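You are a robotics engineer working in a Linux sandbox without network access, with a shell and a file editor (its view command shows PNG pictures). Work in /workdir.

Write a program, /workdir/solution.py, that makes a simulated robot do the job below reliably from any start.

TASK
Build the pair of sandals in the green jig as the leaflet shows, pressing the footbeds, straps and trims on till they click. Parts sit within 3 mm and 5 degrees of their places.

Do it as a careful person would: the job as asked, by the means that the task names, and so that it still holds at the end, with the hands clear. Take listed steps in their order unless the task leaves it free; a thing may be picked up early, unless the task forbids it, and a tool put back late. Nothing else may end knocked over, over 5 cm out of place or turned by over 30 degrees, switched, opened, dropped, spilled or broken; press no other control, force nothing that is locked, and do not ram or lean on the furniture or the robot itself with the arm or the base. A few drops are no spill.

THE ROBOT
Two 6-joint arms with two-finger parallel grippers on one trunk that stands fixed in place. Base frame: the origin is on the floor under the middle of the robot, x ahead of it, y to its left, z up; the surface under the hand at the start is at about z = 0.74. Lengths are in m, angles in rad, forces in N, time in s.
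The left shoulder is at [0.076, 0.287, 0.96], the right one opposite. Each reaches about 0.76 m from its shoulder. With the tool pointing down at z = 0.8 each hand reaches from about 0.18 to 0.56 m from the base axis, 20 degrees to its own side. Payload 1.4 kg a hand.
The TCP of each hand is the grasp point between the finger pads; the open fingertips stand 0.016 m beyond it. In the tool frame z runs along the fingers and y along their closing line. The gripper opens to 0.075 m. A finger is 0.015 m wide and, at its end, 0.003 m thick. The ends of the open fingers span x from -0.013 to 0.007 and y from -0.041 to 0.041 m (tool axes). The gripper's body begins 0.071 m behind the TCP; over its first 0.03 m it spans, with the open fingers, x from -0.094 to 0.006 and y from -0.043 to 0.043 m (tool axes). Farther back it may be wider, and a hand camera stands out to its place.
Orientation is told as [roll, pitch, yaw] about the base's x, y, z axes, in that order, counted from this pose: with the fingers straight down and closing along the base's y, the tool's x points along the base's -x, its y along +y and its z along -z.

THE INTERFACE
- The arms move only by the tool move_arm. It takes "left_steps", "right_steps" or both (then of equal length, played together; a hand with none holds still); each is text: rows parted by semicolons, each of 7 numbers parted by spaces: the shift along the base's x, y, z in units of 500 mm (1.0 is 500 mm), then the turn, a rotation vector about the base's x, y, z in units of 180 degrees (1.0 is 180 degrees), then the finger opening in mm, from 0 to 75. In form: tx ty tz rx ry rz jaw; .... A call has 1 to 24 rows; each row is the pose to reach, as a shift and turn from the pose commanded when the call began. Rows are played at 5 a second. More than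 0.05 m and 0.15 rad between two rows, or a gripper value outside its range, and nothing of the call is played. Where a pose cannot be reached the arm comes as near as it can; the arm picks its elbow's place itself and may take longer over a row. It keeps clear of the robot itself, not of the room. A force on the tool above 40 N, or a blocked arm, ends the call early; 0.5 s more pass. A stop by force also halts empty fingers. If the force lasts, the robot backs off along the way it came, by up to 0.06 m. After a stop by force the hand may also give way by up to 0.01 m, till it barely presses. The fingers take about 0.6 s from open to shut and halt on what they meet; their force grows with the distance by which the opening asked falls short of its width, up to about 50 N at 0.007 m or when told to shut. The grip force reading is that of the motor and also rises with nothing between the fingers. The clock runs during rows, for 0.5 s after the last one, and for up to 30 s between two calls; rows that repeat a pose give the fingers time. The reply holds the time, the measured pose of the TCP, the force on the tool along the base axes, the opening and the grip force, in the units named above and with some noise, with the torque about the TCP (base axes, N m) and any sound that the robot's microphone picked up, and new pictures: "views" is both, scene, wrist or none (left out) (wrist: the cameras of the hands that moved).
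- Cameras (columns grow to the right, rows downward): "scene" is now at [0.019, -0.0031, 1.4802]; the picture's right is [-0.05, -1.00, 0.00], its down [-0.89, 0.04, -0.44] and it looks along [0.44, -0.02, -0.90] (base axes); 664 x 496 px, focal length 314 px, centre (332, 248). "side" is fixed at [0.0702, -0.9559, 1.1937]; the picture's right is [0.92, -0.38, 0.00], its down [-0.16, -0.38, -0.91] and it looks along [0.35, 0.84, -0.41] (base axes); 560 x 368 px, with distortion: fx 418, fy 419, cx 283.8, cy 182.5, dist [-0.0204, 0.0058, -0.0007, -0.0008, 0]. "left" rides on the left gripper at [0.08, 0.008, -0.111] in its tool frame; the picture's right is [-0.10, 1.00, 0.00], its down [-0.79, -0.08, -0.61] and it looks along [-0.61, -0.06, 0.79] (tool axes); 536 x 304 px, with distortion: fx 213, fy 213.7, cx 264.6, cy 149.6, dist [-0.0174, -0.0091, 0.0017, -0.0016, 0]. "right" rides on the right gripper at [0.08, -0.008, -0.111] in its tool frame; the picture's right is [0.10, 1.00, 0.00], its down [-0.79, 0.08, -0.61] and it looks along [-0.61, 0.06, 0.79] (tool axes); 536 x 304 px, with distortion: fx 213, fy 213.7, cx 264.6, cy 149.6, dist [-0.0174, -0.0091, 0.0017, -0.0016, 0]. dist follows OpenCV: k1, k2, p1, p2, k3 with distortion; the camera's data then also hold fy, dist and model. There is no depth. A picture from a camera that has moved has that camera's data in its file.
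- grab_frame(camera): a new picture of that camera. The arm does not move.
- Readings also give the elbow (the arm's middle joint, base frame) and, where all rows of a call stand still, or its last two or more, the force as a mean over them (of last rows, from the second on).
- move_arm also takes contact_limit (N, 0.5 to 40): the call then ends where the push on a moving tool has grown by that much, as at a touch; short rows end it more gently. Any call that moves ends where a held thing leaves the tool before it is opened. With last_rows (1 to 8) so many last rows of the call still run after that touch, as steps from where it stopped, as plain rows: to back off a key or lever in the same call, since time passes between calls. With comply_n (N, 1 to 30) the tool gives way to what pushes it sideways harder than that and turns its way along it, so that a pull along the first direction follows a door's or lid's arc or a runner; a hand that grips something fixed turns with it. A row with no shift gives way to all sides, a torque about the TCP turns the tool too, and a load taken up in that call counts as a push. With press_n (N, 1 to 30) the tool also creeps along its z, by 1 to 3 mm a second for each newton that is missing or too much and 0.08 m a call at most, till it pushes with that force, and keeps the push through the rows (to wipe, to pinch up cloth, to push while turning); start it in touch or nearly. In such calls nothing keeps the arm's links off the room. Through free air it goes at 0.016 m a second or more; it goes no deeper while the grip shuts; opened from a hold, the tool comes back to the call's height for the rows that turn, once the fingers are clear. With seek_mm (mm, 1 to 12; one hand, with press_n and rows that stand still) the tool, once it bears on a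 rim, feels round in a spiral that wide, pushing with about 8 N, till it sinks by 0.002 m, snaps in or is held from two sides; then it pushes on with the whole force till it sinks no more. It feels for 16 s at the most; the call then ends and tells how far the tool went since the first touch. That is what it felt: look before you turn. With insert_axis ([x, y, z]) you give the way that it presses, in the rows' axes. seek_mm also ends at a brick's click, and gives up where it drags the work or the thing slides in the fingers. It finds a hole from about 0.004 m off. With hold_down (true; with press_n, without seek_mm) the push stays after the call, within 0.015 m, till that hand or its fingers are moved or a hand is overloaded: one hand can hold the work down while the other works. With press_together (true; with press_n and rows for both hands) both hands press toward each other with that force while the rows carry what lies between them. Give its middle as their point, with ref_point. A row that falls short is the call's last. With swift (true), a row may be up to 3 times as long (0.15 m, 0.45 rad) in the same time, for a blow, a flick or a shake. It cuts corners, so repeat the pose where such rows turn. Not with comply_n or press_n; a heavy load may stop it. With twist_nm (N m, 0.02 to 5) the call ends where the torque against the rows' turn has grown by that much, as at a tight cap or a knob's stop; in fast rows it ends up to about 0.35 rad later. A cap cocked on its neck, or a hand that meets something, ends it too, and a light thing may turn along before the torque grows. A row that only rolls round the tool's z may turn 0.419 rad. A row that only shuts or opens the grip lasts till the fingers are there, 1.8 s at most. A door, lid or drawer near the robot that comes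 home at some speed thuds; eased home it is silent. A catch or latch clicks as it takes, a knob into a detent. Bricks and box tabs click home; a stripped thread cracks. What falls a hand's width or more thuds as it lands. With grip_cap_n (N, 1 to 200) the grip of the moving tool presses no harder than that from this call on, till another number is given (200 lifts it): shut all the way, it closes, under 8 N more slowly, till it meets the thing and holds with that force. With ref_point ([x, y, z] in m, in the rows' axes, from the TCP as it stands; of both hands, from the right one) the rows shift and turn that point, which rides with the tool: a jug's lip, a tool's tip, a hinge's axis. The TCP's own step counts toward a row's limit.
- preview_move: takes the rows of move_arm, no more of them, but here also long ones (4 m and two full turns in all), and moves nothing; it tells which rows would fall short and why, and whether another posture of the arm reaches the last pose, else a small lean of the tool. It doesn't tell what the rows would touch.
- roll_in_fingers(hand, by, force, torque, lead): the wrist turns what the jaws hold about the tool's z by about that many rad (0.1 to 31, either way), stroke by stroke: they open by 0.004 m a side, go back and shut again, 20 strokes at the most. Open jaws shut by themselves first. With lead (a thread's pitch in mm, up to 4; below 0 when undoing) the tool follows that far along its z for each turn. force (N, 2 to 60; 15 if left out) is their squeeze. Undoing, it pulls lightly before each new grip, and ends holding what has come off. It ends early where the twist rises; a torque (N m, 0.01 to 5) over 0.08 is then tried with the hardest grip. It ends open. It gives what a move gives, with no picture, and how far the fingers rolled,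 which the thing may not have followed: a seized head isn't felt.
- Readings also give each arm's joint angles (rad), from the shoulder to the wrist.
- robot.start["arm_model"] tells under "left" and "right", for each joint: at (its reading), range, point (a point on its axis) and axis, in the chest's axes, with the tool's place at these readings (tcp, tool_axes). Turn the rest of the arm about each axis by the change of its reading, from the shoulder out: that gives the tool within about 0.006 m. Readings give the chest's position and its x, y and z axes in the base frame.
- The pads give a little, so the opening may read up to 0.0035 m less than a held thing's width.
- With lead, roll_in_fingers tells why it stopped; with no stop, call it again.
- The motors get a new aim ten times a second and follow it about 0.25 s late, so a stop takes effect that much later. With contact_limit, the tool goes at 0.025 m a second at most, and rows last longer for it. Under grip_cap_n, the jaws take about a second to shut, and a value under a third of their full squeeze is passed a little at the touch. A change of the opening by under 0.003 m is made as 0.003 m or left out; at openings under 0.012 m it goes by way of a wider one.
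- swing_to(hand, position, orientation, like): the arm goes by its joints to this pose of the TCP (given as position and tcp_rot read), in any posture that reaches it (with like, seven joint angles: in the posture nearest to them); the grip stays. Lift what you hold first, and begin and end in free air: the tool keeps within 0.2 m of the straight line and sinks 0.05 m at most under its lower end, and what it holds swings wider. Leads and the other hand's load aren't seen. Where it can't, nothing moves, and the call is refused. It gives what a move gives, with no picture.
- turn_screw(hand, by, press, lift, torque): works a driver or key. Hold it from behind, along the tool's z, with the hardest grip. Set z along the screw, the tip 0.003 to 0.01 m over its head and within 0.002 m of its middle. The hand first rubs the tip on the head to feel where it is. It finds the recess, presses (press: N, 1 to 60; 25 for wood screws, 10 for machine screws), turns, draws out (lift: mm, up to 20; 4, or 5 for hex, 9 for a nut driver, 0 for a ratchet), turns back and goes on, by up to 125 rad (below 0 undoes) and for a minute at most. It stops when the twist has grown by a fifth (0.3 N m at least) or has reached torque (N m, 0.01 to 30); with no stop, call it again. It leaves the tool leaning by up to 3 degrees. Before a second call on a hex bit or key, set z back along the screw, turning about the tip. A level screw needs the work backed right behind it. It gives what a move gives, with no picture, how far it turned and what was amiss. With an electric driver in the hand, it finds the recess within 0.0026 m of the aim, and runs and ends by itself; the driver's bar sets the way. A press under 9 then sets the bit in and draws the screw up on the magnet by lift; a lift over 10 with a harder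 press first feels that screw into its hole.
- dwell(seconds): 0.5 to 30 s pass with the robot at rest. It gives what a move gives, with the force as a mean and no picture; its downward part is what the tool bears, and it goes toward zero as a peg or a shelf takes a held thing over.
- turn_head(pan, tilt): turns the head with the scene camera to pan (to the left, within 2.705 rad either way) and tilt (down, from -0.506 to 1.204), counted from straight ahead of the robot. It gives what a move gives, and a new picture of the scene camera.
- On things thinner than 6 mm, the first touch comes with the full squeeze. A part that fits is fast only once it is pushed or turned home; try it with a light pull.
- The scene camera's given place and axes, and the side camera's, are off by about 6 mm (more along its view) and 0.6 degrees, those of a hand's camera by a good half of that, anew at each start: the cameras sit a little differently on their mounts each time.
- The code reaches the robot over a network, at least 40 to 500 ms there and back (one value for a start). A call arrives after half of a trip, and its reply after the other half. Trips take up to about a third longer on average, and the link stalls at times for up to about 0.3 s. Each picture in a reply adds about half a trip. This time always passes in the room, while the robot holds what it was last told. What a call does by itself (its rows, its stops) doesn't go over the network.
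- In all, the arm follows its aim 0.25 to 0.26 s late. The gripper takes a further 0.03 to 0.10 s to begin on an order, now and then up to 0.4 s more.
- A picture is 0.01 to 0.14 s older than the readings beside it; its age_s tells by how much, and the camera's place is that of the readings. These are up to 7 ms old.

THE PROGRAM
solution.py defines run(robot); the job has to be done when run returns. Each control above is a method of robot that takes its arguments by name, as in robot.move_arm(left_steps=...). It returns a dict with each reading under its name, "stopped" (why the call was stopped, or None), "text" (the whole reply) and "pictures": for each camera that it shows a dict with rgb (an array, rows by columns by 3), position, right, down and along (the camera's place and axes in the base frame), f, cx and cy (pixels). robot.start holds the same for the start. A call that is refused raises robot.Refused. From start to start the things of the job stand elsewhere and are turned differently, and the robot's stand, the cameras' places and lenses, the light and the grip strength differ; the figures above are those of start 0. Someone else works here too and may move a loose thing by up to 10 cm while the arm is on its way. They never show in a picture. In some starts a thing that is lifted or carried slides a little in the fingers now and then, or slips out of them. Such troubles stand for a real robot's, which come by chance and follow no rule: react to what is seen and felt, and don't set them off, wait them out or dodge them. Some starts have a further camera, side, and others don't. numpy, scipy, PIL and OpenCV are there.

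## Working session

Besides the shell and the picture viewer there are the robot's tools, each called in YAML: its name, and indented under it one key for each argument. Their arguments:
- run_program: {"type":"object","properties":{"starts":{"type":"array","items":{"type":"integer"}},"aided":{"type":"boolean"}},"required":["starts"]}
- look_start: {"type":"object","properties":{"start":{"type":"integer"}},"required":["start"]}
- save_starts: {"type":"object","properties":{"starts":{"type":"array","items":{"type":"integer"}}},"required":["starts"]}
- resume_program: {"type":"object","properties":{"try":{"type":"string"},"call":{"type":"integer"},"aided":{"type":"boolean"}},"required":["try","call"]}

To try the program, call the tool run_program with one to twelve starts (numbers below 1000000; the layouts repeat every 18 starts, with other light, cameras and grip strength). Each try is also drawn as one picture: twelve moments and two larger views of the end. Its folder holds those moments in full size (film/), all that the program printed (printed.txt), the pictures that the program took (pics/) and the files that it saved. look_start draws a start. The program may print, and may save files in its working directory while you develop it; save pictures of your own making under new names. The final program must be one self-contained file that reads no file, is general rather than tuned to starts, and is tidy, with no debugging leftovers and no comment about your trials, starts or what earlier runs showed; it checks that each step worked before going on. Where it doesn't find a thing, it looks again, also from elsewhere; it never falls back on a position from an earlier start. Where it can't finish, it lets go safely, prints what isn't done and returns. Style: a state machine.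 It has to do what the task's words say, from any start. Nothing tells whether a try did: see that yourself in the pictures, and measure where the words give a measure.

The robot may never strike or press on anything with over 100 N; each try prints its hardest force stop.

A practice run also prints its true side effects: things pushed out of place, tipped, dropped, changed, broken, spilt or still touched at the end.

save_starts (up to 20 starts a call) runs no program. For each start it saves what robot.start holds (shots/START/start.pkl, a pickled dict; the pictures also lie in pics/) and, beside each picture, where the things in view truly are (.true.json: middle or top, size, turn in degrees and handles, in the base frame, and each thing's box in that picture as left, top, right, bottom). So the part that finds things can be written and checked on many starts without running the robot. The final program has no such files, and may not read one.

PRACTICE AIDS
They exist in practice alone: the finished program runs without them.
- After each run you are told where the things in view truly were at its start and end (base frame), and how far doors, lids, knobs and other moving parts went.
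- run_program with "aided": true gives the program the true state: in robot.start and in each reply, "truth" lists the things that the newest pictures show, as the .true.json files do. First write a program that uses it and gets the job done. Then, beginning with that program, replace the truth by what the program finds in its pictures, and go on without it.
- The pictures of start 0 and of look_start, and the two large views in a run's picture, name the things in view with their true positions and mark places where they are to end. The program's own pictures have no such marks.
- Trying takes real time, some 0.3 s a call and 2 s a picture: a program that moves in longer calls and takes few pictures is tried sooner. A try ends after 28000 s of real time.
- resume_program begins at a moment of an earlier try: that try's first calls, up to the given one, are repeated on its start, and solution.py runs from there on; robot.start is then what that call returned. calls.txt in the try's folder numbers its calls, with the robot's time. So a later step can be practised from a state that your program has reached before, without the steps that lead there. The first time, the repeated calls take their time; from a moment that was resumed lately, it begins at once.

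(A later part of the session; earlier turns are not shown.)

```bash
cd /workdir && cat src/i_plan.py
```

```text
# ---------------------------------------------------------------- grasps and routes

class Grasp(NamedTuple):
    """A tool pose in a part's frame, and what speaks against it in general and for fitting the part."""
    tool: np.ndarray
    width: float
    opening: float
    cost: float = 0.0
    fitting_cost: float = 0.0

    @property
    def loosened(self):
        return min(self.opening, self.width + 0.014)


def from_above(x, y, tip_height, yaw, tilt):
    """A tool pose with the pads over a point (mm) and the fingertips' lowest edge at a height."""
    tool = turn(z=yaw) @ turn(y=-tilt) @ DOWNWARD @ shift(z=-12.5 * MM)
    lowest = apply(tool, [(x * MM, 0, FINGER[0, 0] * MM) for x in FINGER[0, 3:]])[:, 2].min()
    return shift(x * MM, y * MM, tip_height * MM - lowest) @ tool


TILTS = np.radians([-22, -10, 0, 10, 20, 29, 37, 44])


def peg_grasps():
    """The rubber outsole is taken by its front peg, so that it keeps its shape."""
    for yaw, tilt in itertools.product(np.radians(range(0, 360, 20)), TILTS):
        yield Grasp(from_above(*PEGS[0], 14, yaw, tilt), 7.6 * MM, 28 * MM)


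def sole_grasps(kind, side):
    """Across the waist or the heel; a shallow grasp serves where the sole lies on or beside something."""
    deep, shallow = (6, 13) if kind == "cork" else (1, 5.5)
    for (x, y, yaw, cost), end, tilt, (height, opening, extra) in itertools.product(
            ((-24, 4, 3, 0), (-63, 1.8, 4, 1.5)), (0, 180), TILTS, ((deep, 75, 0), (deep, 66, 1), (shallow, 68, 4))):
        yield Grasp(from_above(x, side * y, height, (side * yaw + end) * DEG, tilt), 56 * MM, opening * MM, cost + extra)


def strap_grasps(kind):
    """Across both legs, of which only those from above can fit the strap, and pinches on the wall, clear of the post."""
    _, band, _, wide, shoulder, crown = STRAPS[kind]
    width = (2 * wide + WALL) * MM
    for tilt in range(-135, 136, 9):
        if -30 < tilt < 50:
            yield Grasp(from_above(0, 0, max(shoulder - 7, 12.5), 0, tilt * DEG), width, WIDEST)
        else:
            tool = shift(z=max(shoulder, 19) * MM) @ turn(y=-tilt * DEG) @ DOWNWARD @ shift(2 * MM, 0, -9 * MM)
            yield Grasp(tool, width, WIDEST, 0, np.inf)
    for angle, end, tilt in itertools.product(np.radians([45, 90, 135]), (0, np.pi), (-15, 0, 15, 30, 42)):
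        y = np.cos(angle) * (wide - 7.6) + np.sign(np.round(np.cos(angle), 3)) * 7.6
        z = shoulder + np.sin(angle) * (crown - shoulder)
        normal = np.arctan2(np.sin(angle) * (wide - 7.6), np.cos(angle) * (crown - shoulder))
        depth = 8 if abs(y) > 1 else 6.5
        tool = turn(y=-np.pi / 2) @ from_above(z, y, band / 2 - depth, normal + end, tilt * DEG)
        yield Grasp(tool, WALL * MM, 17 * MM, 0.6 * abs(np.cos(angle)), np.inf)


def trim_grasps(kind):
    """A trim may spin in a grasp across its corners, which only serves to move it to a better spot."""
    sides = {"flower": [(30, 26.5, 0), (0, 28, np.inf)], "dome": [(0, 15.6, 0)],
             "buckle": [(0, 33, 0), (90, 29, 0), (40, 38, np.inf), (-40, 38, np.inf)]}[kind]
    spares = (16,) if kind == "dome" else (16, 9)
    for (yaw, width, cost), tilt, spare in itertools.product(sides, (-45 * DEG, -38 * DEG, -30 * DEG, *TILTS), spares):
        tool = from_above(0, 0, 1.5, yaw * DEG, tilt)
        yield Grasp(tool, width * MM, (width + spare) * MM, min(cost, 2) + (16 - spare) / 4, cost)


def righting_grasps(kind):
    """For a trim on its edge or upside down: the usual grasps, swung about the line along which the fingers close."""
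    pivot = shift(z=shape_of(kind, 1).points[:, 2].max() / 2)
    for grasp, angle in itertools.product(trim_grasps(kind), np.radians([90, 180, 270])):
        swing = from_vector(np.r_[0, 0, 0, grasp.tool[:3, 1] * angle])
        yield grasp._replace(tool=pivot @ swing @ invert(pivot) @ grasp.tool, fitting_cost=np.inf)


def rescue_grasps(kind):
    """For a strap that lies anyhow: across its band or its wall, at points all along it and from all sides."""
    line, band = strap_line(kind), STRAPS[kind].band
    for k, angle, end in itertools.product((1, 2, 4, 6, 8), np.radians(range(0, 360, 15)), (0, np.pi)):
        along, tool = line[k + 1] - line[k], turn(y=angle) @ turn(z=end) @ shift(2 * MM, 0, -8 * MM)
        wall = shift(0, *(line[k] + along / 2) * MM) @ turn(x=np.arctan2(along[1], along[0]) - np.pi / 2)
        yield Grasp(wall @ tool, WALL * MM, 17 * MM, 1.5, np.inf)
        yield Grasp(wall @ turn(z=np.pi / 2) @ tool, band * MM, (band + 14) * MM, 1, np.inf)


@functools.cache
def grasps_of(kind, side, rescue=False):
    if rescue:
        grasps = rescue_grasps(kind) if kind in STRAPS else righting_grasps(kind)
    elif kind in SOLE_HEIGHTS:
        grasps = peg_grasps() if kind == "outsole" else sole_grasps(kind, side)
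    else:
        grasps = strap_grasps(kind) if kind in STRAPS else trim_grasps(kind)
    body = skin(shape_of(kind, side), 2.5 * MM)
    return [grasp._replace(tool=symmetry @ grasp.tool) for grasp in grasps
            if gaps(carry(grasp.tool, hand_balls(grasp.opening)), body) > 1.5 * MM for symmetry in symmetries(kind)]


def touches_of(kind, side):
    """The nearly shut fingertips on the middle of a part's top; on a strap they straddle its post."""
    top = shape_of(kind, side).points[:, 2].max() / MM - (POST if kind in STRAPS else 0)
    return [Grasp(from_above(0, 0, top, yaw, tilt), 0, (9 if kind in STRAPS else 5) * MM)
            for yaw, tilt in itertools.product(np.radians(range(0, 360, 20)), (*TILTS, 50 * DEG))]


def nudges_of(part):
    """The same for a part that lies anyhow: on a high point near its middle."""
    points = carry(part.pose, skin(part.shape, 2.5 * MM))[:, :3]
    point = points[(points[:, 2] - 0.8 * norm((points - part.centre)[:, :2])).argmax()]
    return [Grasp(invert(part.pose) @ from_above(*point / MM, yaw, tilt), 0, 5 * MM)
            for yaw, tilt in itertools.product(np.radians(range(0, 360, 20)), TILTS)]


def ramp(value, good, bad):
    """0 up to a good value, 1 at a bad one, and without bound beyond it."""
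    share = np.maximum((value - good) / (bad - good), 0)
    return np.where(share > 1, np.inf, share ** 2)


def awkwardness(kind, tools):
    """What speaks against grasps in which a hand from above can't bring the part near to one of its stances."""
    return 10 * np.maximum(leaning(kind, -tools[:, :3, 2]) - 45 * DEG, 0)


class Space:
    """Rates hand poses by how well an arm reaches them and how freely the hand stands there.

    Other work at the bench's ends may overhang in ways that one picture can't tell, so the hand had better keep in.
    """

    DEPTHS = FINGER[0, 0] * MM - hand_balls(0)[:, 2]

    def __init__(self, arms, terrain, taboos=()):
        self.arms, self.terrain, self.taboos = arms, terrain, taboos

    def takings(self, placements, grasps):
        """The cost of each hand's each grasp, for one or many poses of a part."""
        tools, _, openings, costs, _ = map(np.array, zip(*grasps))
        return costs + [self.cost(self.arms[side], placements[..., None, :, :] @ tools, openings) for side in SIDES]

    def rescues(self, part, count=60):
        """The best of the further grasps that are free to take a stray strap or trim."""
        if part.kind in SOLE_HEIGHTS:
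            return []
        grasps = grasps_of(*part.identity, True)
        costs = self.takings(part.pose, grasps).min(0) + awkwardness(part.kind, np.array([grasp.tool for grasp in grasps]))
        return [grasps[k] for k in np.argsort(costs)[:count] if np.isfinite(costs[k])]

    def cost(self, arm, tools, openings, steepest=52 * DEG, airborne=False, spare=0.0):
        """A hand comes to a pose from above, or along its fingers if the pose is airborne."""
        shape = tools.shape[:-2]
        tools, openings = tools.reshape(-1, 4, 4), np.broadcast_to(openings, shape).ravel()
        costs = 1.5 * ramp(np.arccos(np.clip(-tools[:, 2, 2], -1, 1)), 0, steepest)
        for back, weight in ((0, 2), (HOVER, 1)):
            left = np.isfinite(costs)
            poses = tools[left] @ shift(z=-back) if airborne else hovering(tools[left], back)
            joints = arm.rough_joints(poses)
            extra = weight * ramp(leeway(joints), 0.15, 0.02)
            extra += ramp(-arm.side * joints[:, 0], *(0.7, 0.95) if airborne else (1.1, 1.45))
            within = np.isfinite(extra)
            extra[within] += 2 * ramp(berth(arm.side, joints[within], openings[left][within]) - spare, 0.022, 0.003)
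            costs[left] += extra
        left = np.flatnonzero(np.isfinite(costs))
        for chosen in np.array_split(left, len(left) // 5000 + 1):
            balls, margin = carry(tools[chosen], hand_balls(openings[chosen])), 0.05 * self.DEPTHS + spare
            tight = self.terrain.clearance(balls, margin + 2 * MM, margin - 1 * MM)
            margin = margin + 0.07 * self.DEPTHS
            loose = self.terrain.clearance(balls, margin + 6 * MM, margin - 2 * MM)
            outermost = np.where(balls[..., 2] - balls[..., 3] < TABLE + 0.15, abs(balls[..., 1]) + balls[..., 3], 0).max(-1)
            costs[chosen] += np.where(tight < 0, np.inf, np.clip(-loose / (6 * MM), 0, 1.5))
            costs[chosen] += np.maximum((outermost - OWN_PLACE) / 0.03, 0) ** 2
        for side, tool in self.taboos:
            if side == arm.side:
                costs += 3 * np.exp(-(((tools - tool) / (0.3, 0.3, 0.3, 0.025)) ** 2).sum((1, 2)))
        return costs.reshape(shape)


class Pick(NamedTuple):
    """How to get at a part; with a slide, it is only dragged that far."""
    arm: Arm
    grasp: Grasp
    slide: tuple = ()


class Step(NamedTuple):
    """What to do next with a held part: fit it, rest it on the bench, or pass it to the other hand's grasp."""
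    action: str
    pose: np.ndarray
    grasp: Grasp = None


class Planner:
    """The cheapest way of a part to its place, by value iteration over holds, rests and handovers."""

    REST, PASS, LAST_RESORT = 6.0, 7.0, 30.0

    def __init__(self, space, bench, part, goal, grasps):
        self.arms, self.space, self.bench, self.part, self.grasps = space.arms, space, bench, part, grasps
        self.tools, _, self.openings, self.costs, fitting_costs = map(np.array, zip(*grasps))
        self.goals = goal @ symmetries(part.kind)
        self.fits = {side: self.fitting(arm) + fitting_costs for side, arm in self.arms.items()}
        self.values = {side: fits.min(0) for side, fits in self.fits.items()}
        self.choices = {side: [self.fits[side]] for side in SIDES}

    def fitting(self, arm):
        """Also counts how far the soft wrist would give under the push."""
        tools = self.goals[:, None] @ self.tools
        costs = self.space.cost(arm, tools, [grasp.loosened for grasp in self.grasps], 55 * DEG)
        _, places, axes = chain(arm.side, arm.rough_joints(tools))
        levers = norm(np.cross(axes[..., 3:, :], tools[..., None, :3, 3] - places[..., 3:, :])[..., 2])
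        return costs + (levers / (0.2 if self.part.kind in ("outsole", "cork") else 0.09)) ** 2

    @property
    def prospects(self):
        """The cost of the way on from each hand's each grasp; a stray part is better put aside than left."""
        worst = self.LAST_RESORT + awkwardness(self.part.kind, self.tools) if self.part.stray else np.inf
        return np.minimum([self.values[side] for side in SIDES], worst)

    def cheapest(self, totals, grasps):
        hand, grasp = np.unravel_index(totals.argmin(), totals.shape)
        return Pick(self.arms[SIDES[hand]], grasps[grasp]) if np.isfinite(totals.min()) else None

    def best_pick(self):
        """The first hand and grasp of the best way from where the part lies; None where there is no way."""
        takings = self.space.takings(self.part.pose, self.grasps)
        if (takings + self.prospects).min() > self.REST:
            self.add_detours()
        return self.cheapest(takings + self.prospects, self.grasps)

    def early_pick(self, present):
        """The same for a part that is taken in the present space, and only moved to a better spot."""
        takings = present.takings(self.part.pose, self.grasps)
        if np.isfinite(takings).any():
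            self.add_detours()
            takings += [self.choices[side][1].min(0, initial=np.inf) for side in SIDES]
        return self.cheapest(takings, self.grasps)

    def best_push(self):
        return self.cheapest(np.array([self.fits[side][0] for side in SIDES]), self.grasps)

    def best_drag(self):
        """A hand, its touch and a slide after which the part can be taken; a stray part sinks on the way."""
        self.add_detours()
        part, start = self.part, self.part.pose
        touches = nudges_of(part) if part.stray else touches_of(*part.identity)
        slides = np.array([shift(*end) for length in (0.06, 0.1) for end in circle(length, corners=16)])
        onward = (self.space.takings(slides @ start, self.grasps) + self.prospects[:, None]).min((0, 2))
        way = start + np.multiply.outer((0, 0.15, 0.3, 0.6, 1, 1.5), slides @ start - start)
        if part.stray:
            footing = np.minimum(self.space.terrain.clearance(self.footprints(way), 0, 0), 0)
            onward = np.minimum(onward, 2 * self.LAST_RESORT) - footing.sum(0) / (2 * MM)
            onward[~(self.bench.free & (self.bench.inner > 0))[Terrain.cells(self.footprints(way[3:]))].all((0, 2))] = np.inf
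            touch = apply(start @ touches[0].tool, (0, 0, FINGER[0, 0] * MM))
            slides[:, 2, 3] = np.clip(part.points[:, 2].min() + np.ptp(part.shape.points, axis=0).min() - touch[2], -0.015, 0)
        else:
            onward[~self.bare(way[2:-1], 4 * MM).all(0)] = np.inf
        totals = self.space.takings(start, touches)[:, None] + self.space.takings(slides @ start, touches) + 2 * onward[:, None]
        best = totals.min((0, 2)).argmin()
        pick = self.cheapest(totals[:, best], touches)
        return pick and pick._replace(slide=slides[best, :3, 3])

    def next_step(self, side, only_rest=False):
        """What to do with the part that this hand holds in the last of the grasps; None where there is no way."""
        if only_rest or self.values[side][-1] > self.REST:
            self.add_detours()
        options = [choice[:, -1] for choice in self.choices[side]]
        action = 1 if only_rest else np.argmin([option.min(initial=np.inf) for option in options])
        if not np.isfinite(options[action]).any():
            return None
        place = options[action].argmin()
        if action < 2:
            return Step("rest", self.spots[place]) if action else Step("fit", self.goals[place])
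        taker = (self.in_air[-side][place] + self.costs + self.values[-side] + self.pairs[-1]).argmin()
        return Step("pass", self.air[place], self.grasps[taker])

    def last_resort(self, arm, placement):
        """A tool pose that has the held part just over a bare spot, and as near to a stance as the hand can turn it."""
        grasp, body = self.grasps[-1], skin(self.part.shape, self.part.shape.radius / 8)
        ways = np.array([placement, *(turn(y=tilt * DEG) @ DOWNWARD @ invert(grasp.tool) for tilt in range(-60, 61, 4))])
        hand = carry(ways @ grasp.tool, hand_balls(grasp.opening))
        lowest = np.c_[carry(ways, body)[..., 2], hand[..., 2] - hand[..., 3] - 0.05 * Space.DEPTHS].min(1)
        ways[:, :3, 3] -= np.c_[ways[:, :2, 3], lowest - 1 * MM]
        askew, drops = leaning(self.part.kind, ways[:, 2, :3]), carry(ways, body)[..., 2].min(1)
        for way in ways[np.argsort(askew + (2 * drops / self.part.shape.radius) ** 2)]:
            tools = self.free_spots([way], 0.025) @ grasp.tool
            costs = self.space.cost(arm, tools, grasp.opening, 120 * DEG) + 3 * norm(tools[:, :3, 3] - arm.tool[:3, 3])
            costs += 10 * norm(tools[:, :2, 3] - (0.36, 0.26 * arm.side))
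            if np.isfinite(costs).any():
                return tools[costs.argmin()]
        return None

    def add_detours(self):
        if len(self.choices[1]) > 1:
            return
        self.spots, self.air = self.free_spots([stance for stance, _ in stances(self.part.kind)]), self.meeting_poses()
        resting = {side: self.space.cost(arm, self.spots[:, None] @ self.tools, self.openings)
                   for side, arm in self.arms.items()}
        self.in_air = {side: self.space.cost(arm, self.air[:, None] @ self.tools, self.openings, 95 * DEG, True, 0.02)
                       for side, arm in self.arms.items()}
        self.pairs = self.pair_costs()
        crowding = 1.5 * (self.space.terrain.clearance(self.footprints(self.spots), 0.02, -3 * MM) < 0)
        for _ in range(3):
            onward = np.min([(resting[side] + self.costs + self.values[side]).min(1) for side in SIDES], 0) + crowding
            for side in SIDES:
                taking = self.in_air[-side] + self.costs + self.values[-side]
                passed = np.full(taking.shape, np.inf)
                for taker in np.flatnonzero(np.isfinite(taking).any(0)):
                    rows = np.isfinite(taking[:, taker])
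                    passed[rows] = np.minimum(passed[rows], taking[rows, taker, None] + self.pairs[:, taker])
                self.choices[side] = [self.fits[side], self.REST + resting[side] + onward[:, None],
                                      self.PASS + self.in_air[side] + passed]
            self.values = {side: np.vstack(self.choices[side]).min(0) for side in SIDES}

    def footprints(self, placements):
        return carry(placements, skin(self.part.shape, 14 * MM))

    def bare(self, placements, margin):
        """Whether the part would lie on the bench there, clear of all else."""
        balls = self.footprints(placements) * (1, 1, 0, 1) + (0, 0, TABLE, 0)
        return (self.space.terrain.clearance(balls, margin, -3 * MM) > 0) & self.bench.inner[Terrain.cells(balls)].all(-1)

    def free_spots(self, ways, margin=9 * MM, count=700):
        """Poses in which the part may be set down in one of these ways."""
        random = np.random.default_rng(0)
        spots = np.tile(np.eye(4), (12000, 1, 1))
        spots[:, :3, :3] = Rotation.from_euler("z", random.uniform(0, 2 * np.pi, len(spots))).as_matrix()
        spots[:, :3, 3] = random.uniform((0.2, -0.55, TABLE), (0.62, 0.55, TABLE), (len(spots), 3))
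        spots = spots @ np.array(ways)[random.integers(len(ways), size=len(spots))]
        return spots[self.bare(spots, margin)][:count]

    def meeting_poses(self, count=2500):
        """Poses in the air at which the part may change hands."""
        if self.part.kind not in (*STRAPS, "cork", "footbed"):
            return np.zeros((0, 4, 4))
        random = np.random.default_rng(0)
        poses = np.tile(np.eye(4), (count, 1, 1))
        poses[:, :3, :3] = Rotation.random(count, rng=random).as_matrix()
        poses[:, :3, 3] = random.uniform((0.28, -0.15, 0.84), (0.48, 0.15, 0.96), (count, 3))
        return poses[self.space.terrain.clearance(self.footprints(poses), 0.02, 0.03) > 0]

    def pair_costs(self):
        """For each giving grasp (rows) and taking grasp, by the gap between the two hands."""
        costs = np.full((len(self.tools),) * 2, np.inf)
        if len(self.air):
            takers = carry(self.tools, hand_balls(self.openings))
            for row, giver in enumerate(carry(self.tools, hand_balls(self.openings))):
                costs[row] = 3 * ramp(gaps(giver, takers), 0.014, 0.005)
        return costs
```

```bash
cd /workdir && cat src/h_space.py src/h_stray.py; cat x/rp.py x/u2.py x/tap.py
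```

```text
# ---------------------------------------------------------------- free space

# The robot keeps these balls of its fingers and hands (x, y, z, radius) out of the box around its stand.
FINGER_GUARDS = np.array([(1.5, 10, 0, 5), (1, 11, -28, 8), (-84, 24, -70, 7)])
HAND_GUARDS = np.array([(72, 0, -133, 16), (-16, 31, -61, 25), (-16, -31, -61, 25), (-68, 40, -72, 17),
                        (-68, -40, -72, 17), (-29, 0, -145, 30)])
STAND = np.array([(-0.3, -0.43, 0.807), (0.172, 0.43, 0.872)])
STAND_SKIN = np.mgrid[0.052:0.173:0.02, -0.43:0.431:0.005, 0.807:0.873:0.065].reshape(3, -1).T
HOVER, OWN_PLACE = 0.05, 0.58
PARKED = {side: shift(0.12, 0.6 * side, 1.0) @ turn(z=1.3 * side) @ DOWNWARD for side in SIDES}


def hovering(tools, height=HOVER):
    """Poses this far above others; near the robot's stand, a hand that leans away from it backs off along its fingers."""
    along, place = tools[..., :3, 2], tools[..., :3, 3]
    leaning = (place[..., 0] < 0.26) & (abs(place[..., 1]) < 0.5) & (along[..., 0] < 0) & (along[..., 2] < -0.55)
    raised = tools.copy()
    raised[..., :3, 3] += height * np.where(leaning[..., None], along / np.minimum(along[..., 2:], -0.55), (0, 0, 1))
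    return raised


def row_of(start, end, radius, count):
    return np.c_[np.linspace(start, end, count), np.full(count, radius)]


def hand_balls(opening):
    """The hand as balls (x, y, z, radius) in the tool's frame, for one or many openings."""
    finger = np.vstack([row_of((-3.4, 1.5, 14.3), (4.2, 1.5, 14.3), 1.5, 3), row_of((-8, 2, 8), (3.7, 2, 8), 2, 3),
                        row_of((-13, 2.6, 2), (3, 2.6, 2), 2.6, 3), row_of((-19, 3.2, -6), (3, 3.2, -6), 3, 3),
                        row_of((-27, 5, -15), (2, 5, -15), 4, 4), row_of((-34, 7.5, -26), (0, 7.5, -26), 6, 4),
                        row_of((-44, 10, -40), (-2, 10, -40), 8, 4), row_of((-83, 12, -60), (-4, 12, -58), 10, 6)])
    rest = np.vstack([*(row_of((-76, y, -86), (-12, y, -86), 22, 3) for y in (-26, 0, 26)),
                      row_of((-44, 0, -120), (-44, 0, -210), 38, 3), row_of((5, 0, -123), (55, 0, -123), 14, 3),
                      (87, 0, -121, 25)])
    return opened(finger, rest, opening)


def opened(finger, rest, opening):
    balls = np.vstack([finger, finger * (1, -1, 1, 1), rest]) * MM
    travel = np.outer(np.repeat((0.5, -0.5, 0), (len(finger), len(finger), len(rest))), (0, 1, 0, 0))
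    return balls + np.multiply.outer(opening, travel)


def carry(poses, balls):
    """Balls moved by each of many poses."""
    centres = balls[..., :3] @ np.swapaxes(poses[..., :3, :3], -1, -2) + poses[..., None, :3, 3]
    return np.concatenate([centres, np.broadcast_to(balls[..., 3:], (*centres.shape[:-1], 1))], -1)


def link_balls(side, joints):
    """The upper arm, the forearm and the wrist's motors as balls."""
    _, places, axes = chain(side, joints)
    centres = np.concatenate([np.linspace(places[..., 0, :], places[..., 2, :], 5, axis=-2),
                              np.linspace(places[..., 2, :], places[..., 3, :], 5, axis=-2)[..., 1:, :],
                              places[..., 4:5, :] + 0.045 * axes[..., 4:5, :]], -2)
    return np.concatenate([centres, np.full((*centres.shape[:-1], 1), 0.045)], -1)


def gaps(first, second):
    """The least gap between two sets of balls; either may hold many sets."""
    a, b = first[..., :3], second[..., :3]
    squares = (a * a).sum(-1)[..., None] + (b * b).sum(-1)[..., None, :] - 2 * a @ np.swapaxes(b, -1, -2)
    return (np.sqrt(np.maximum(squares, 0)) - first[..., 3:] - second[..., None, :, 3]).min((-1, -2))


def stand_gap(balls, rim=0.0):
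    beyond = np.maximum(STAND[0] - balls[..., :3], balls[..., :3] - STAND[1] - (0, 0, rim))
    return (norm(np.maximum(beyond, 0)) - balls[..., 3]).min(-1)


def behind_stand(eye, points):
    """Which of these points on the bench the robot's stand hides from an eye above it."""
    shares = (STAND[:, 2:] - points[:, 2]) / (eye[2] - points[:, 2])
    return (abs(points + shares[..., None] * (eye - points))[..., :2] < STAND[1, :2]).all(-1).any(0)


def berth(side, joints, opening):
    """How clear the hand is of the robot's stand, and its camera of the shoulder."""
    tools, places, _ = chain(side, joints)
    balls = carry(tools, opened(FINGER_GUARDS, HAND_GUARDS, opening))
    shoulder = 0.8 * places[..., 0, :] + 0.2 * places[..., 2, :]
    return np.minimum(stand_gap(balls), norm(balls[..., 2 * len(FINGER_GUARDS), :3] - shoulder) - 0.088)


@functools.cache
def skin(shape, pitch):
    """Points all over a shape, about `pitch` apart, as balls of no size."""
    random, corners = np.random.default_rng(0), shape.points[shape.faces]
    areas = norm(np.cross(corners[:, 1] - corners[:, 0], corners[:, 2] - corners[:, 0]))
    faces = random.choice(len(areas), int(4 * areas.sum() / pitch ** 2) + 100, p=areas / areas.sum())
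    points = np.vstack([shape.points, np.einsum("nk,nkc->nc", random.dirichlet((1, 1, 1), len(faces)), corners[faces])])
    return np.pad(points[np.unique(np.floor(points / pitch), axis=0, return_index=True)[1]], ((0, 0), (0, 1)))


class Terrain:
    """The height of all that stands on the bench, widened by several margins."""

    PITCH, CORNER, SIZE = 2.5 * MM, np.array([0.0, -0.9]), (360, 720)
    BARE = np.full(SIZE, TABLE, np.float32)
    MARGINS = np.array([1, 2, 3, 4, 6, 8, 11, 15, 20, 26, 33])

    def __init__(self, ground, bodies):
        heights = ground.copy()
        for shape, placement in bodies:
            corners = apply(placement, shape.points)[shape.faces]
            cells = np.rint((corners[..., :2] - self.CORNER) / self.PITCH * 16).astype(np.int32)[..., ::-1].copy()
            tops = corners[..., 2].max(1)
            layer = np.zeros_like(heights)
            for face in np.argsort(tops):
                cv2.fillConvexPoly(layer, cells[face], tops[face], cv2.LINE_8, 4)
            heights = np.maximum(heights, layer)
        levels = []
        for step in range(1, self.MARGINS[-1] + 1):
            heights = cv2.dilate(heights, cv2.getStructuringElement(cv2.MORPH_CROSS if step % 2 else 0, (3, 3)))
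            if step in self.MARGINS:
                levels.append(heights)
        self.levels = np.array(levels)

    @classmethod
    def cells(cls, points):
        index = np.rint((points[..., :2] - cls.CORNER) / cls.PITCH).astype(int)
        return tuple(np.moveaxis(np.clip(index, 0, np.subtract(cls.SIZE, 1)), -1, 0))

    @classmethod
    def grid(cls):
        cells = np.stack(np.indices(cls.SIZE), -1) * cls.PITCH + cls.CORNER
        return np.dstack([cells, np.full(cls.SIZE, TABLE)])

    def clearance(self, balls, beside, below):
        """How far each set of balls may sink before one comes within these margins of something."""
        wanted = (balls[..., 3] + beside) / self.PITCH - 0.5
        level = np.minimum(np.searchsorted(self.MARGINS, wanted), len(self.MARGINS) - 1)
        return (balls[..., 2] - balls[..., 3] - below - self.levels[(level, *self.cells(balls))]).min(-1)


class Bench:
    """Where the bench is bare, and how tall the strange things on it may be, from the head's picture."""

    LEAN = 15 * DEG

    def __init__(self, picture):
        self.picture = picture
        colours = logarithm(blur(picture.rgb, 1.5) + 8)
        grid = Terrain.grid()
        pixels = np.clip(np.rint(picture.project(grid)), 0, picture.size - 1).astype(int)
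        middle = colours[pixels[120:280, 160:560, 1], pixels[120:280, 160:560, 0]].reshape(-1, 3)
        self.colour = np.median(middle, 0)
        change = colours - self.colour
        bare = (norm(change[..., 1:]) < 0.25) & (abs(change[..., 0] + 0.1) < 0.4)
        bare = ndimage.binary_opening(bare, iterations=3)
        labels = ndimage.label(bare)[0]
        self.strange = (labels != np.bincount(labels[bare]).argmax()).astype(np.uint8)
        outline = cv2.convexHull(np.argwhere(self.strange[pixels[..., 1], pixels[..., 0]] == 0)[:, ::-1].astype(np.int32))
        self.area = cv2.fillConvexPoly(np.zeros(Terrain.SIZE, np.uint8), outline, 1)
        self.inner = cv2.erode(self.area, np.ones((13, 13), np.uint8))
        self.heights = None

    def explain(self, shape, placement):
        """Takes a known thing out of the strange ones."""
        hull = cv2.convexHull(np.rint(self.picture.project(apply(placement, shape.points))).astype(np.int32))
        cv2.fillConvexPoly(self.strange, hull, 0)
        cv2.polylines(self.strange, [hull], True, 0, 15)
        self.heights = None

    @property
    def free(self):
        return (self.ground <= Terrain.BARE + 1 * MM) & (self.area > 0)

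    @property
    def ground(self):
        """A strange thing is taken to be as tall as its outline allows, and to lean back like a leaflet."""
        if self.heights is None:
            strange = ndimage.binary_opening(self.strange, iterations=3)
            self.heights = Terrain.BARE.copy()
            cells = np.nonzero(self.inner)
            points = Terrain.grid()[cells]
            for height in TABLE + np.arange(1, 27) * 0.01:
                u, v = np.clip(np.rint(self.picture.project(points)), 0, self.picture.size - 1).astype(int).T
                cells, points = tuple(index[strange[v, u]] for index in cells), points[strange[v, u]]
                self.heights[cells] = points[:, 2] = height
            slope = (Terrain.grid()[..., 0] / np.tan(self.LEAN)).astype(np.float32)
            self.heights = np.minimum.accumulate(self.heights - slope) + slope
        return self.heights


def find_jig(picture):
    """The jig's pose from the patch of the head's picture that differs from the bench as its green does, or None."""
    grid = Terrain.grid()[80:300:2, 240:480:2] + (0, 0, PLATE * MM)
    change = logarithm(picture.sample(picture.project(grid)) + 8) - Bench(picture).colour
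    green = np.exp(-(norm(change - (-0.12, -0.49, -0.36)) / 0.35) ** 2)
    column, row = cv2.minMaxLoc(cv2.blur(green, (54, 50), borderType=cv2.BORDER_CONSTANT))[3]
    found = hunt(picture, [(JIG, SAME)], shift(*grid[row, column]), spread((10, 10, 0.01), (0.01, 0.01, 3)), 0.7)
    return shift(*found.pose[:2, 3], TABLE + PLATE * MM) @ turn(z=heading(found.pose)) if found.support > 0.5 else None


# ---------------------------------------------------------------- finding a part that has fallen

def runs_of(colours):
    """The edges of an image as vectors of a length up to 1, turned by twice the edge's direction."""
    runs = ((np.gradient(colours, axis=0) + 1j * np.gradient(colours, axis=1)) ** 2).sum(-1)
    return (np.dstack([runs.real, runs.imag]) / (abs(runs)[..., None] + 0.015)).astype(np.float32)


def least_miss(seen, choices):
    """How far each colour is from the nearest of its choices; shadows make brightness count less than hue."""
    return np.min([(((seen - choice) * (0.5, 1, 1)) ** 2).sum(-1) for choice in choices], 0)


def attitudes(kind):
    """Turns of a part, of which one comes near to whatever way it has come to lie in."""
    if kind in STRAPS:
        tilts = [turn(y=np.arccos(rise)) @ turn(z=1.94 * k) for k, rise in enumerate(np.linspace(-1, 1, 45))]
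        tilts.append(turn(y=np.pi / 2))
    elif kind in TRIMS:
        tilts = [SAME, *tumbles(kind), turn(x=0.6), turn(y=0.6), turn(x=2.7)]
    else:
        tilts = [turn(x=roll * DEG) for roll in (0, -25, 25, -50, 50)]
    count = 60 if kind in SOLE_HEIGHTS else 20
    return [turn(z=2 * np.pi * (k + 0.38 * n) / count) @ tilt for n, tilt in enumerate(tilts) for k in range(count)]


class Backdrop:
    """The colours and edges of a picture that the known things do not account for, on the terrain's grid."""

    BORDER = 250

    def __init__(self, picture, known, bench):
        self.picture, self.known, self.eye, self.grid = picture, known, picture.pose[:3, 3], Terrain.grid()
        self.altitude = self.eye[2] - TABLE
        self.terrain = Terrain(Terrain.BARE, known)
        solids = [body for body in known if body[0].radius > 0.1]
        self.solid = cv2.erode(Terrain(Terrain.BARE, solids).levels[0], np.ones((7, 7)))
        self.valid = ndimage.binary_erosion(picture.shows(self.grid) & bench.free, iterations=2)
        self.valid &= (norm(self.grid - self.eye) < 2.2 * self.altitude) & (abs(self.grid[..., 1]) < OWN_PLACE)
        self.heights, due = self.foresee()
        self.seen = logarithm(picture.sample(picture.project(self.grid)) + 8)
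        self.seen -= np.median((self.seen - due)[self.valid], 0) if self.valid.any() else 0
        self.surprise = least_miss(self.seen, (np.roll(due, step, (0, 1)) for step in itertools.product((-1, 0, 1), repeat=2)))
        runs = runs_of(blur(self.seen, 0.5)) * self.valid[..., None]
        foreseen = 1.5 * (blur(runs_of(due), 1) * runs).sum(-1) / (norm(runs) ** 2 + 1e-6)
        self.edges = runs * (1 - np.clip(foreseen, 0, 1))[..., None]

    def foresee(self):
        """The height and the colour of the known thing that hides each cell; it is dark under an arch."""
        near = ndimage.binary_dilation(self.valid, iterations=3)
        local = apply(invert(self.picture.pose), self.grid[near])
        scales, due = np.ones(Terrain.SIZE), np.ones(self.grid.shape, np.float32)
        nearness, due[near] = cast(self.picture.pose, self.known, local / local[:, 2:])
        scales[near] = 1 / np.maximum(nearness * local[:, 2], 1)
        points = self.eye + (self.grid - self.eye) * scales[..., None]
        roofs = cv2.erode(self.terrain.levels[0], np.ones((5, 5)))[Terrain.cells(points)]
        due[roofs > points[..., 2] + 0.015] *= 0.4
        return points[..., 2] - TABLE, logarithm(blur(due, 0.6))

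    def odds(self, kind):
        """From -1 where the known things fit a colour best, to 1 where such a part does."""
        top, wall = shape_of(kind, 1).colours[0]
        miss = least_miss(self.seen, logarithm(np.vstack([np.linspace(top, wall, 4), 0.7 * wall])))
        return (self.surprise - miss) / (self.surprise + miss + 0.08) * self.valid

    def find(self, identity, near, scope=0.15):
        """The part, looked for where the picture shows most signs of it, and rather near a point; or None."""
        odds, radius = self.odds(identity[0]), shape_of(*identity).radius
        signs = blur(np.maximum(blur(odds, 1), 0.05) * blur(norm(self.edges), 1.5), 0.3 * radius / Terrain.PITCH)
        signs *= self.valid / (1 + (norm(self.grid[..., :2] - near[:2]) / scope) ** 2)
        found, least = [], max(0.25 * signs.max(), 0.004)
        for _ in range(3):
            cell = np.unravel_index(signs.argmax(), signs.shape)
            if signs[cell] > least:
                found += filter(None, map(self.examine, self.guesses(identity, odds, cell)))
            signs *= norm(self.grid - self.grid[cell]) > max(1.2 * radius, 0.04)
        return max(found, key=lambda part: part.score, default=None)

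    def guesses(self, identity, odds, cell):
        """The poses around a cell that cover most of what is unaccounted for, on high ground or on low."""
        shape, found, kept = shape_of(*identity), [], []
        reach = int(0.7 * shape.radius / Terrain.PITCH) + 3
        nearby = self.valid & (norm(self.grid - self.grid[cell]) < 0.6 * reach * Terrain.PITCH)
        low, high = np.percentile(self.heights[nearby], (10, 90)) if nearby.any() else (0, 0)
        for floor in (low, high) if high - low > 0.01 else (low,):
            exposed = self.valid & (self.heights < floor + 8 * MM)
            layers = np.dstack([0.12 * np.maximum(odds, np.where(exposed, -1, -0.15)), blur(self.edges, 0.9),
                                np.where(exposed, -0.18, -0.05)])
            layers = np.pad(layers.astype(np.float32), ((self.BORDER,), (self.BORDER,), (0,)))
            for attitude in attitudes(identity[0]):
                placement = attitude @ shift(*-shape.middle)
                scale = 1 - (floor - apply(placement, shape.points)[:, 2].min()) / self.altitude
                placement = shift(*self.eye + (self.grid[cell] - self.eye) * scale) @ placement
                template, corner = self.template(shape, placement)
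                (top, left), (rows, columns) = corner + self.BORDER - reach, np.add(template.shape[:2], 2 * reach)
                likeness = cv2.matchTemplate(layers[top:top + rows, left:left + columns], template, cv2.TM_CCORR)
                best, place = cv2.minMaxLoc(likeness)[1::2]
                found.append(Part(*identity, shift(*np.subtract(place[::-1], reach) * Terrain.PITCH * scale) @ placement, best))
        count, units = 24 if identity[0] in TRIMS else 8, np.repeat((1, shape.radius), 3) / min(0.018, 0.45 * shape.radius)
        for part in sorted(found, key=lambda part: -part.score):
            if len(kept) < count and all(norm(misfit(part.kind, part.pose, other.pose) * units) > 1 for other in kept):
                kept.append(part)
        return kept

    def template(self, shape, placement):
        """A part's cover, its edges and their strength, with the first cell of these."""
        flat = (flatten(self.eye, apply(placement, shape.points)) - Terrain.CORNER) / Terrain.PITCH
        flat = np.clip(flat, -100, np.add(Terrain.SIZE, 100))
        corner = flat.min(0).astype(int) - 2
        size = flat.max(0).astype(int) + 4 - corner
        canvas = np.zeros((*2 * size, 4), np.float32)
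        paint(canvas, shape, placement, self.eye, (flat - corner)[:, ::-1])
        canvas = cv2.resize(canvas, size[::-1].tolist(), interpolation=cv2.INTER_AREA)
        runs = runs_of(canvas[..., 2:] * (0.8, 0.5))
        return np.dstack([canvas[..., 3], runs, norm(runs)]), corner

    def shown(self, part):
        """The share of a part that is in plain view."""
        points = carry(part.pose, skin(part.shape, 4 * MM))[:, :3]
        cells = Terrain.cells(flatten(self.eye, points))
        return (self.valid[cells] & (points[:, 2] > TABLE + self.heights[cells] - 4 * MM)).mean()

    def novelty(self, part):
        """The share of a part's outline along which the picture has edges that nothing else accounts for."""
        contour = Contour(self.picture, [part.body], self.known, shaded=True)
        cells = Terrain.cells(flatten(self.eye, apply(self.picture.pose, contour.local)))
        return cv2.dilate(norm(self.edges), np.ones((2, 2)))[cells].sum() / (len(contour.local) + 5)

    def examine(self, part):
        """Fits a part's edges in all six directions; None unless they are borne out, and it rests on something."""
        frame = part.pose @ shift(*part.shape.middle)
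        bodies, sight = [(part.shape, shift(*-part.shape.middle))], apply(invert(frame), self.eye)
        doubt = spread(3, (12, 5, 3) if part.kind in SOLE_HEIGHTS else 7)
        doubt[:3, :3] += np.outer(sight, sight) / (sight @ sight) * 6 * MM
        found = fit([self.picture], bodies, frame, doubt, self.known, rounds=4)
        found = fit([self.picture], bodies, found.pose, 0.6 * doubt, self.known)
        part = Part(*part.identity, found.pose @ bodies[0][1], 0, self.picture.grain(part.centre), found.support, True)
        if found.support < 0.5:
            return None
        balls, novelty, leeway = carry(part.pose, skin(part.shape, 4 * MM)), self.novelty(part), 4 * MM + 3 * part.grain
        part.score = found.support * novelty * self.shown(part) ** 0.5
        pts = Terrain.cells(flatten(self.eye, balls[:, :3]))
        part.info = dict(col=100*self.odds(part.kind)[pts].mean(), nov=novelty, vis=self.shown(part), pen=1000 * (self.solid[Terrain.cells(balls)] - balls[:, 2]).max(), gap=1000 * self.terrain.clearance(balls, 3 * MM, 0), len=found.length)
        part.score += 0.1 * (part.kind in TRIMS and part.pose[2, 2] > 0.9 and part.score > 0.25)
        sunk, afloat = (self.solid[Terrain.cells(balls)] - balls[:, 2]).max(), self.terrain.clearance(balls, 3 * MM, 0)
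        sight = self.eye - part.centre
        part.pose = shift(*sight / sight[2] * (max(sunk, 0) - max(afloat, 0))) @ part.pose
        return part if max(sunk, afloat) < leeway and self.shown(part) > 0.4 and part.score > 0.25 else None
# replay(folder,upto) -> (module, job, tap): replays a log with the run's own solution.py; hook(job,tap,S) may patch things
import sys,os,pickle,importlib.util,hashlib
def load(folder):
    folder='/workdir/runs/'+folder
    spec=importlib.util.spec_from_file_location('sol',folder+'/solution.py');S=importlib.util.module_from_spec(spec);sys.modules['sol']=S;spec.loader.exec_module(S)
    return S,folder
def replay(folder,upto=None,hook=None):
    S,folder=load(folder);tap=S.Tap(None,folder,upto);job=S.Assembly(tap)
    if hook: hook(job,tap,S)
    try: job.run()
    except SystemExit as e: print(e)
    return S,job,tap
from rp import *
def hook(job,tap,S):
    ex=S.examine;rv=S.Workplace.review
    def review(w,P,part):
        if len(tap.log)>=143 and part.kind=='cork':
            a=ex(P,part,5);r=rv(w,P,part);print(len(tap.log)-1,'review',part.centre*1000,'grain',part.grain*1000,P.grain(part.centre)*1000,'shown',P.shows(part.points).mean(),'again',round(a.score,2),round(a.support,2),r is part,r is None,flush=True);return r
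        return rv(w,P,part)
    S.Workplace.review=review;fp=S.find_parts
    def f(*a):
        r=fp(*a)
        if len(tap.log)>=143: print('  found',[(p.kind,(p.centre*1000).round(),round(p.score,2),round(p.grain*1000,2)) for p in r])
        return r
    S.find_parts=f
replay('039_start173',152,hook)

# ---- development wrapper: logs every call, traces states, can replay a log
import pickle,time,os,traceback,resource
np.set_printoptions(precision=1,suppress=True,linewidth=200)
class Tap:
    def __init__(s,robot,folder=None,upto=None):
        s.r=robot;s.Refused=getattr(robot,'Refused',ZeroDivisionError);s.folder=folder
        s.old=pickle.load(open(folder+'/log.pkl','rb'))[:None if upto is None else upto+1] if folder else []
        s.log=[];s.finds=[];s.start=s.keep('start',{},s.load(0) if folder else robot.start);s.clock=0
    def load(s,k):
        o=dict(s.old[k]['o'])
        o['pictures']={c:dict(p,rgb=cv2.imdecode(p['rgb'],1)) for c,p in o.get('pictures',{}).items()}
        return o
    def keep(s,n,a,o):
        q=dict(o);q['pictures']={c:dict(p,rgb=cv2.imencode('.png',np.asarray(p['rgb']))[1]) for c,p in (o.get('pictures') or {}).items()}
        s.log.append(dict(n=n,a=a,o=q));s.clock=o.get('clock',getattr(s,'clock',0));return o
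    def __getattr__(s,n):
        def f(**a):
            k=len(s.log)
            if k<len(s.old):
                if s.old[k]['n']!=n: raise SystemExit('replay diverges at %d: %s, was %s'%(k,n,s.old[k]['n']))
                return s.keep(n,a,s.load(k))
            if s.r is None: raise SystemExit('log ends')
            return s.keep(n,a,getattr(s.r,n)(**a))
        return f
    def save(s): pickle.dump(s.log,open('log.pkl','wb'));pickle.dump(s.finds,open('finds.pkl','wb'))
STATES='survey calibrate search choose approach take inspect rest hand_over align insert press release verify recover finish push drag take_trim lift bring withdraw'.split()
def trace(job,tap,out):
    def say(*a): print('%4d %4.0fs'%(len(tap.log)-1,tap.clock),*a,file=out,flush=True)
    job.say=say
    def wrap(name,f):
        def g():
            t=time.process_time()
            try: return f()
            except Trouble as e: say('!!',name,e);raise
            except Exception as e: say('!! FAULT',name,traceback.format_exc());print('FAULT');raise
            finally:
                x=''
                if name in('survey','calibrate','search') and job.place: x='missing '+' '.join(k for k,s in job.place.missing())
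                if name=='choose' and job.pick: x=('EARLY ' if job.early else '')+('STRAY ' if job.part.stray else '')+('DRAG ' if any(job.pick.slide) else '')+'w %.0f '%(job.pick.grasp.width*1000)+'%s side %d arm %d at %s tilt %.0f'%(job.part.kind,job.side,job.arm.side,job.part.centre*1000,np.degrees(np.arccos(np.clip(-(job.part.pose@job.pick.grasp.tool)[2,2],-1,1))))
                if name=='inspect' and job.hold and job.step: x='%s w=%.1f'%(job.step.action,job.hold.arm.opening*1000)
                if name=='verify': x='%s'%(misfit(job.part.kind,job.goal,job.part.pose)*1000)
                if name in('insert','press','push'): x='snaps %d'%(job.rig.snaps-job.snaps)
                if name=='choose': x+=' rss %d'%(resource.getrusage(0).ru_maxrss/1024)
                say(name,x,'cpu %.0f'%(time.process_time()-t))
        return g
    for name in STATES:
        if hasattr(job,name): setattr(job,name,wrap(name,getattr(job,name)))
    def spy(obj,name,fmt):
        f=getattr(obj,name)
        def g(*a,**k):
            r=f(*a,**k);say('   ',name,fmt(r,*a));return r
        setattr(obj,name,g)
    spy(job,'measure',lambda r:'%s aim %s'%(to_vector(r)*1000,job.aim*1000))
    spy(job.rig,'bear_down',lambda r,arm,T,F,*a:'%s snaps %d %s f %s'%(F,job.snapped,offset(T,arm.tool)*1000,arm.force))
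    spy(job.rig,'lower',lambda r,arm,T,*a:offset(T,arm.tool)*1000)
    global fit
    find=Backdrop.find
    def found(B,identity,near,*a):
        t=time.process_time();r=find(B,identity,near,*a)
        d={k:v for k,v in B.picture.__dict__.items() if k!='rgb'};d['blocked']=np.packbits(d['blocked'])
        names={id(shape_of(*i)):i for i in STOCK}|{id(shape_of(k,-1)):(k,-1) for k in KINDS}|{id(JIG):'jig'}
        tap.finds.append(dict(call=len(tap.log)-1,P=d,known=[(names[id(s)],T) for s,T in B.known],free=np.packbits(job.place.bench.free),identity=identity,near=near,scope=a,jig=job.place.jig,result=r and r.pose))
        say('    rummage',identity[0],r and '%s tilt %.0f sc %.2f sup %.2f %s'%(r.centre*1000,np.degrees(np.arccos(np.clip(r.pose[2,2],-1,1))),r.score,r.support,{k:round(float(v),2) for k,v in r.info.items()}),'cpu %.0f'%(time.process_time()-t));return r
    Backdrop.find=found
    plain=fit
    def seen(pictures,bodies,frame,doubt,*a,**k):
        r=plain(pictures,bodies,frame,doubt,*a,**k);import sys;who=sys._getframe(1).f_code.co_name
        if who=='hunt': who='' if sys._getframe(1).f_lineno<hunt.__code__.co_firstlineno+10 else sys._getframe(2).f_code.co_name
        if who not in('','examine'):
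            say('    fit',who,'%.2f %d'%(r.support,r.length),to_vector(invert(frame)@r.pose)*1000)
            if HOOK: HOOK(len(tap.log)-1,who,pictures[0],bodies,r,a[0] if a else ())
        return r
    fit=seen
DROPS={};HOOK=None;REPLAY=(None,None);STOP=None
def dropper(job,tap):
    rng=np.random.default_rng(int(abs(tap.start['left_position'][0]+tap.start['right_position'][1]*7)*1e5));travel=job.pilot.travel;play=job.rig.play;count={}
    def t(arm,tool):
        h=job.hold
        if h and h.arm is arm and count.get(h.kind,0)<2 and rng.random()<DROPS.get(h.kind,0):
            count[h.kind]=count.get(h.kind,0)+1
            def p(arm,postures,**o):
                job.rig.play=play;n=max(2,int(len(postures)*rng.uniform(.35,1.05)));w=arm.opening
                play(arm,postures[:n-1],**o);arm.jaw=min(w+.014,WIDEST)
                try: play(arm,(list(postures[n-1:])+[postures[-1]]*3)[:3]);job.rig.grip(arm,WIDEST);job.rig.grip(arm,0)
                except Trouble: pass
                arm.adrift=True;raise Trouble('test drop of the %s at %s'%(h.kind,h.pose[:3,3]*1000))
            job.rig.play=p
        return travel(arm,tool)
    job.pilot.travel=t
def run(robot):
    tap=Tap(robot,*REPLAY);job=Assembly(tap);trace(job,tap,open('trace.txt','w'))
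    if STOP:
        choose=job.choose;job.choose=lambda:job.finish if STOP(job) else choose()
    if DROPS: dropper(job,tap)
    try: job.run()
    finally: tap.save()
TRIMTEST=0
def trimtest(job,tap):
    rng=np.random.default_rng(int(abs(tap.start['left_position'][0]+tap.start['right_position'][1]*7)*1e5));options=job.options;S=dict(n=0,kind=rng.choice(list(TRIMS)),bad=0)
    job.options=lambda kind:(o for o in options(S['kind']) if o[0].kind==S['kind'])
    def bring():
        h=job.hold;arm=h.arm;ts=[t for e in tap.log[-3:] for t in e['o'].get('truth') or [] if norm(np.array(t['centre'])-h.pose[:3,3])<.035]
        job.say('CYCLE',S['n'],h.kind,'setbacks',job.setbacks,'true tilt',ts[-1]['tilt'] if ts else None);S['n']+=1;job.setbacks=0;job.taboos=[]
        if S['n']>TRIMTEST: return job.finish
        J=job.place.jig;space=job.space([]);jig=rng.random()<.3
        tools=np.array([shift(*(apply(J,(rng.uniform(-.14,.05),rng.uniform(-.13,.13),0))[:2] if jig else (rng.uniform(.3,.45),arm.side*rng.uniform(0,.4))),rng.uniform(.79,.86))@turn(z=rng.uniform(-2,2))@turn(y=rng.uniform(-1.1,1.1)*(rng.random()<.8))@DOWNWARD for _ in range(300)])
        ok=np.isfinite(space.cost(arm,tools,.04,80*DEG,spare=.01));flip=np.array([(t@h.relative)[2,2] for t in tools])
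        if not jig: ok&=np.array([not job.place.on_jig(t[:3,3],-.01) for t in tools])
        idx=np.flatnonzero(ok)[:6];job.travel(arm,tools[idx[flip[idx].argmin()]])
        job.rig.grip(arm,arm.opening+.016);job.rig.grip(arm,0);raise Trouble('test drop of the %s at %s'%(h.kind,h.pose[:3,3]*1000))
    def cycle():
        if S['n'] and S['n']%3==0 and S.get('done')!=S['n']:
            h=job.hold;ts=[t for e in tap.log[-3:] for t in e['o'].get('truth') or [] if norm(np.array(t['centre'])-h.pose[:3,3])<.035]
            job.say('CYCLE',S['n'],h.kind,'setbacks',job.setbacks,'true tilt',ts[-1]['tilt'] if ts else None);job.setbacks=0
            S['done']=S['n'];k=list(TRIMS);S['kind']=k[(k.index(h.kind)+1)%3];job.step=job.planner().next_step(h.arm.side,True);job.place.lost={}
            return job.rest if job.step and S['n']<TRIMTEST else job.finish
        return bring()
    job.bring=cycle
_run=run
def run(robot):
    if not TRIMTEST: return _run(robot)
    tap=Tap(robot,*REPLAY);job=Assembly(tap);trace(job,tap,open('trace.txt','w'));trimtest(job,tap)
    try: job.run()
    finally: tap.save()
```

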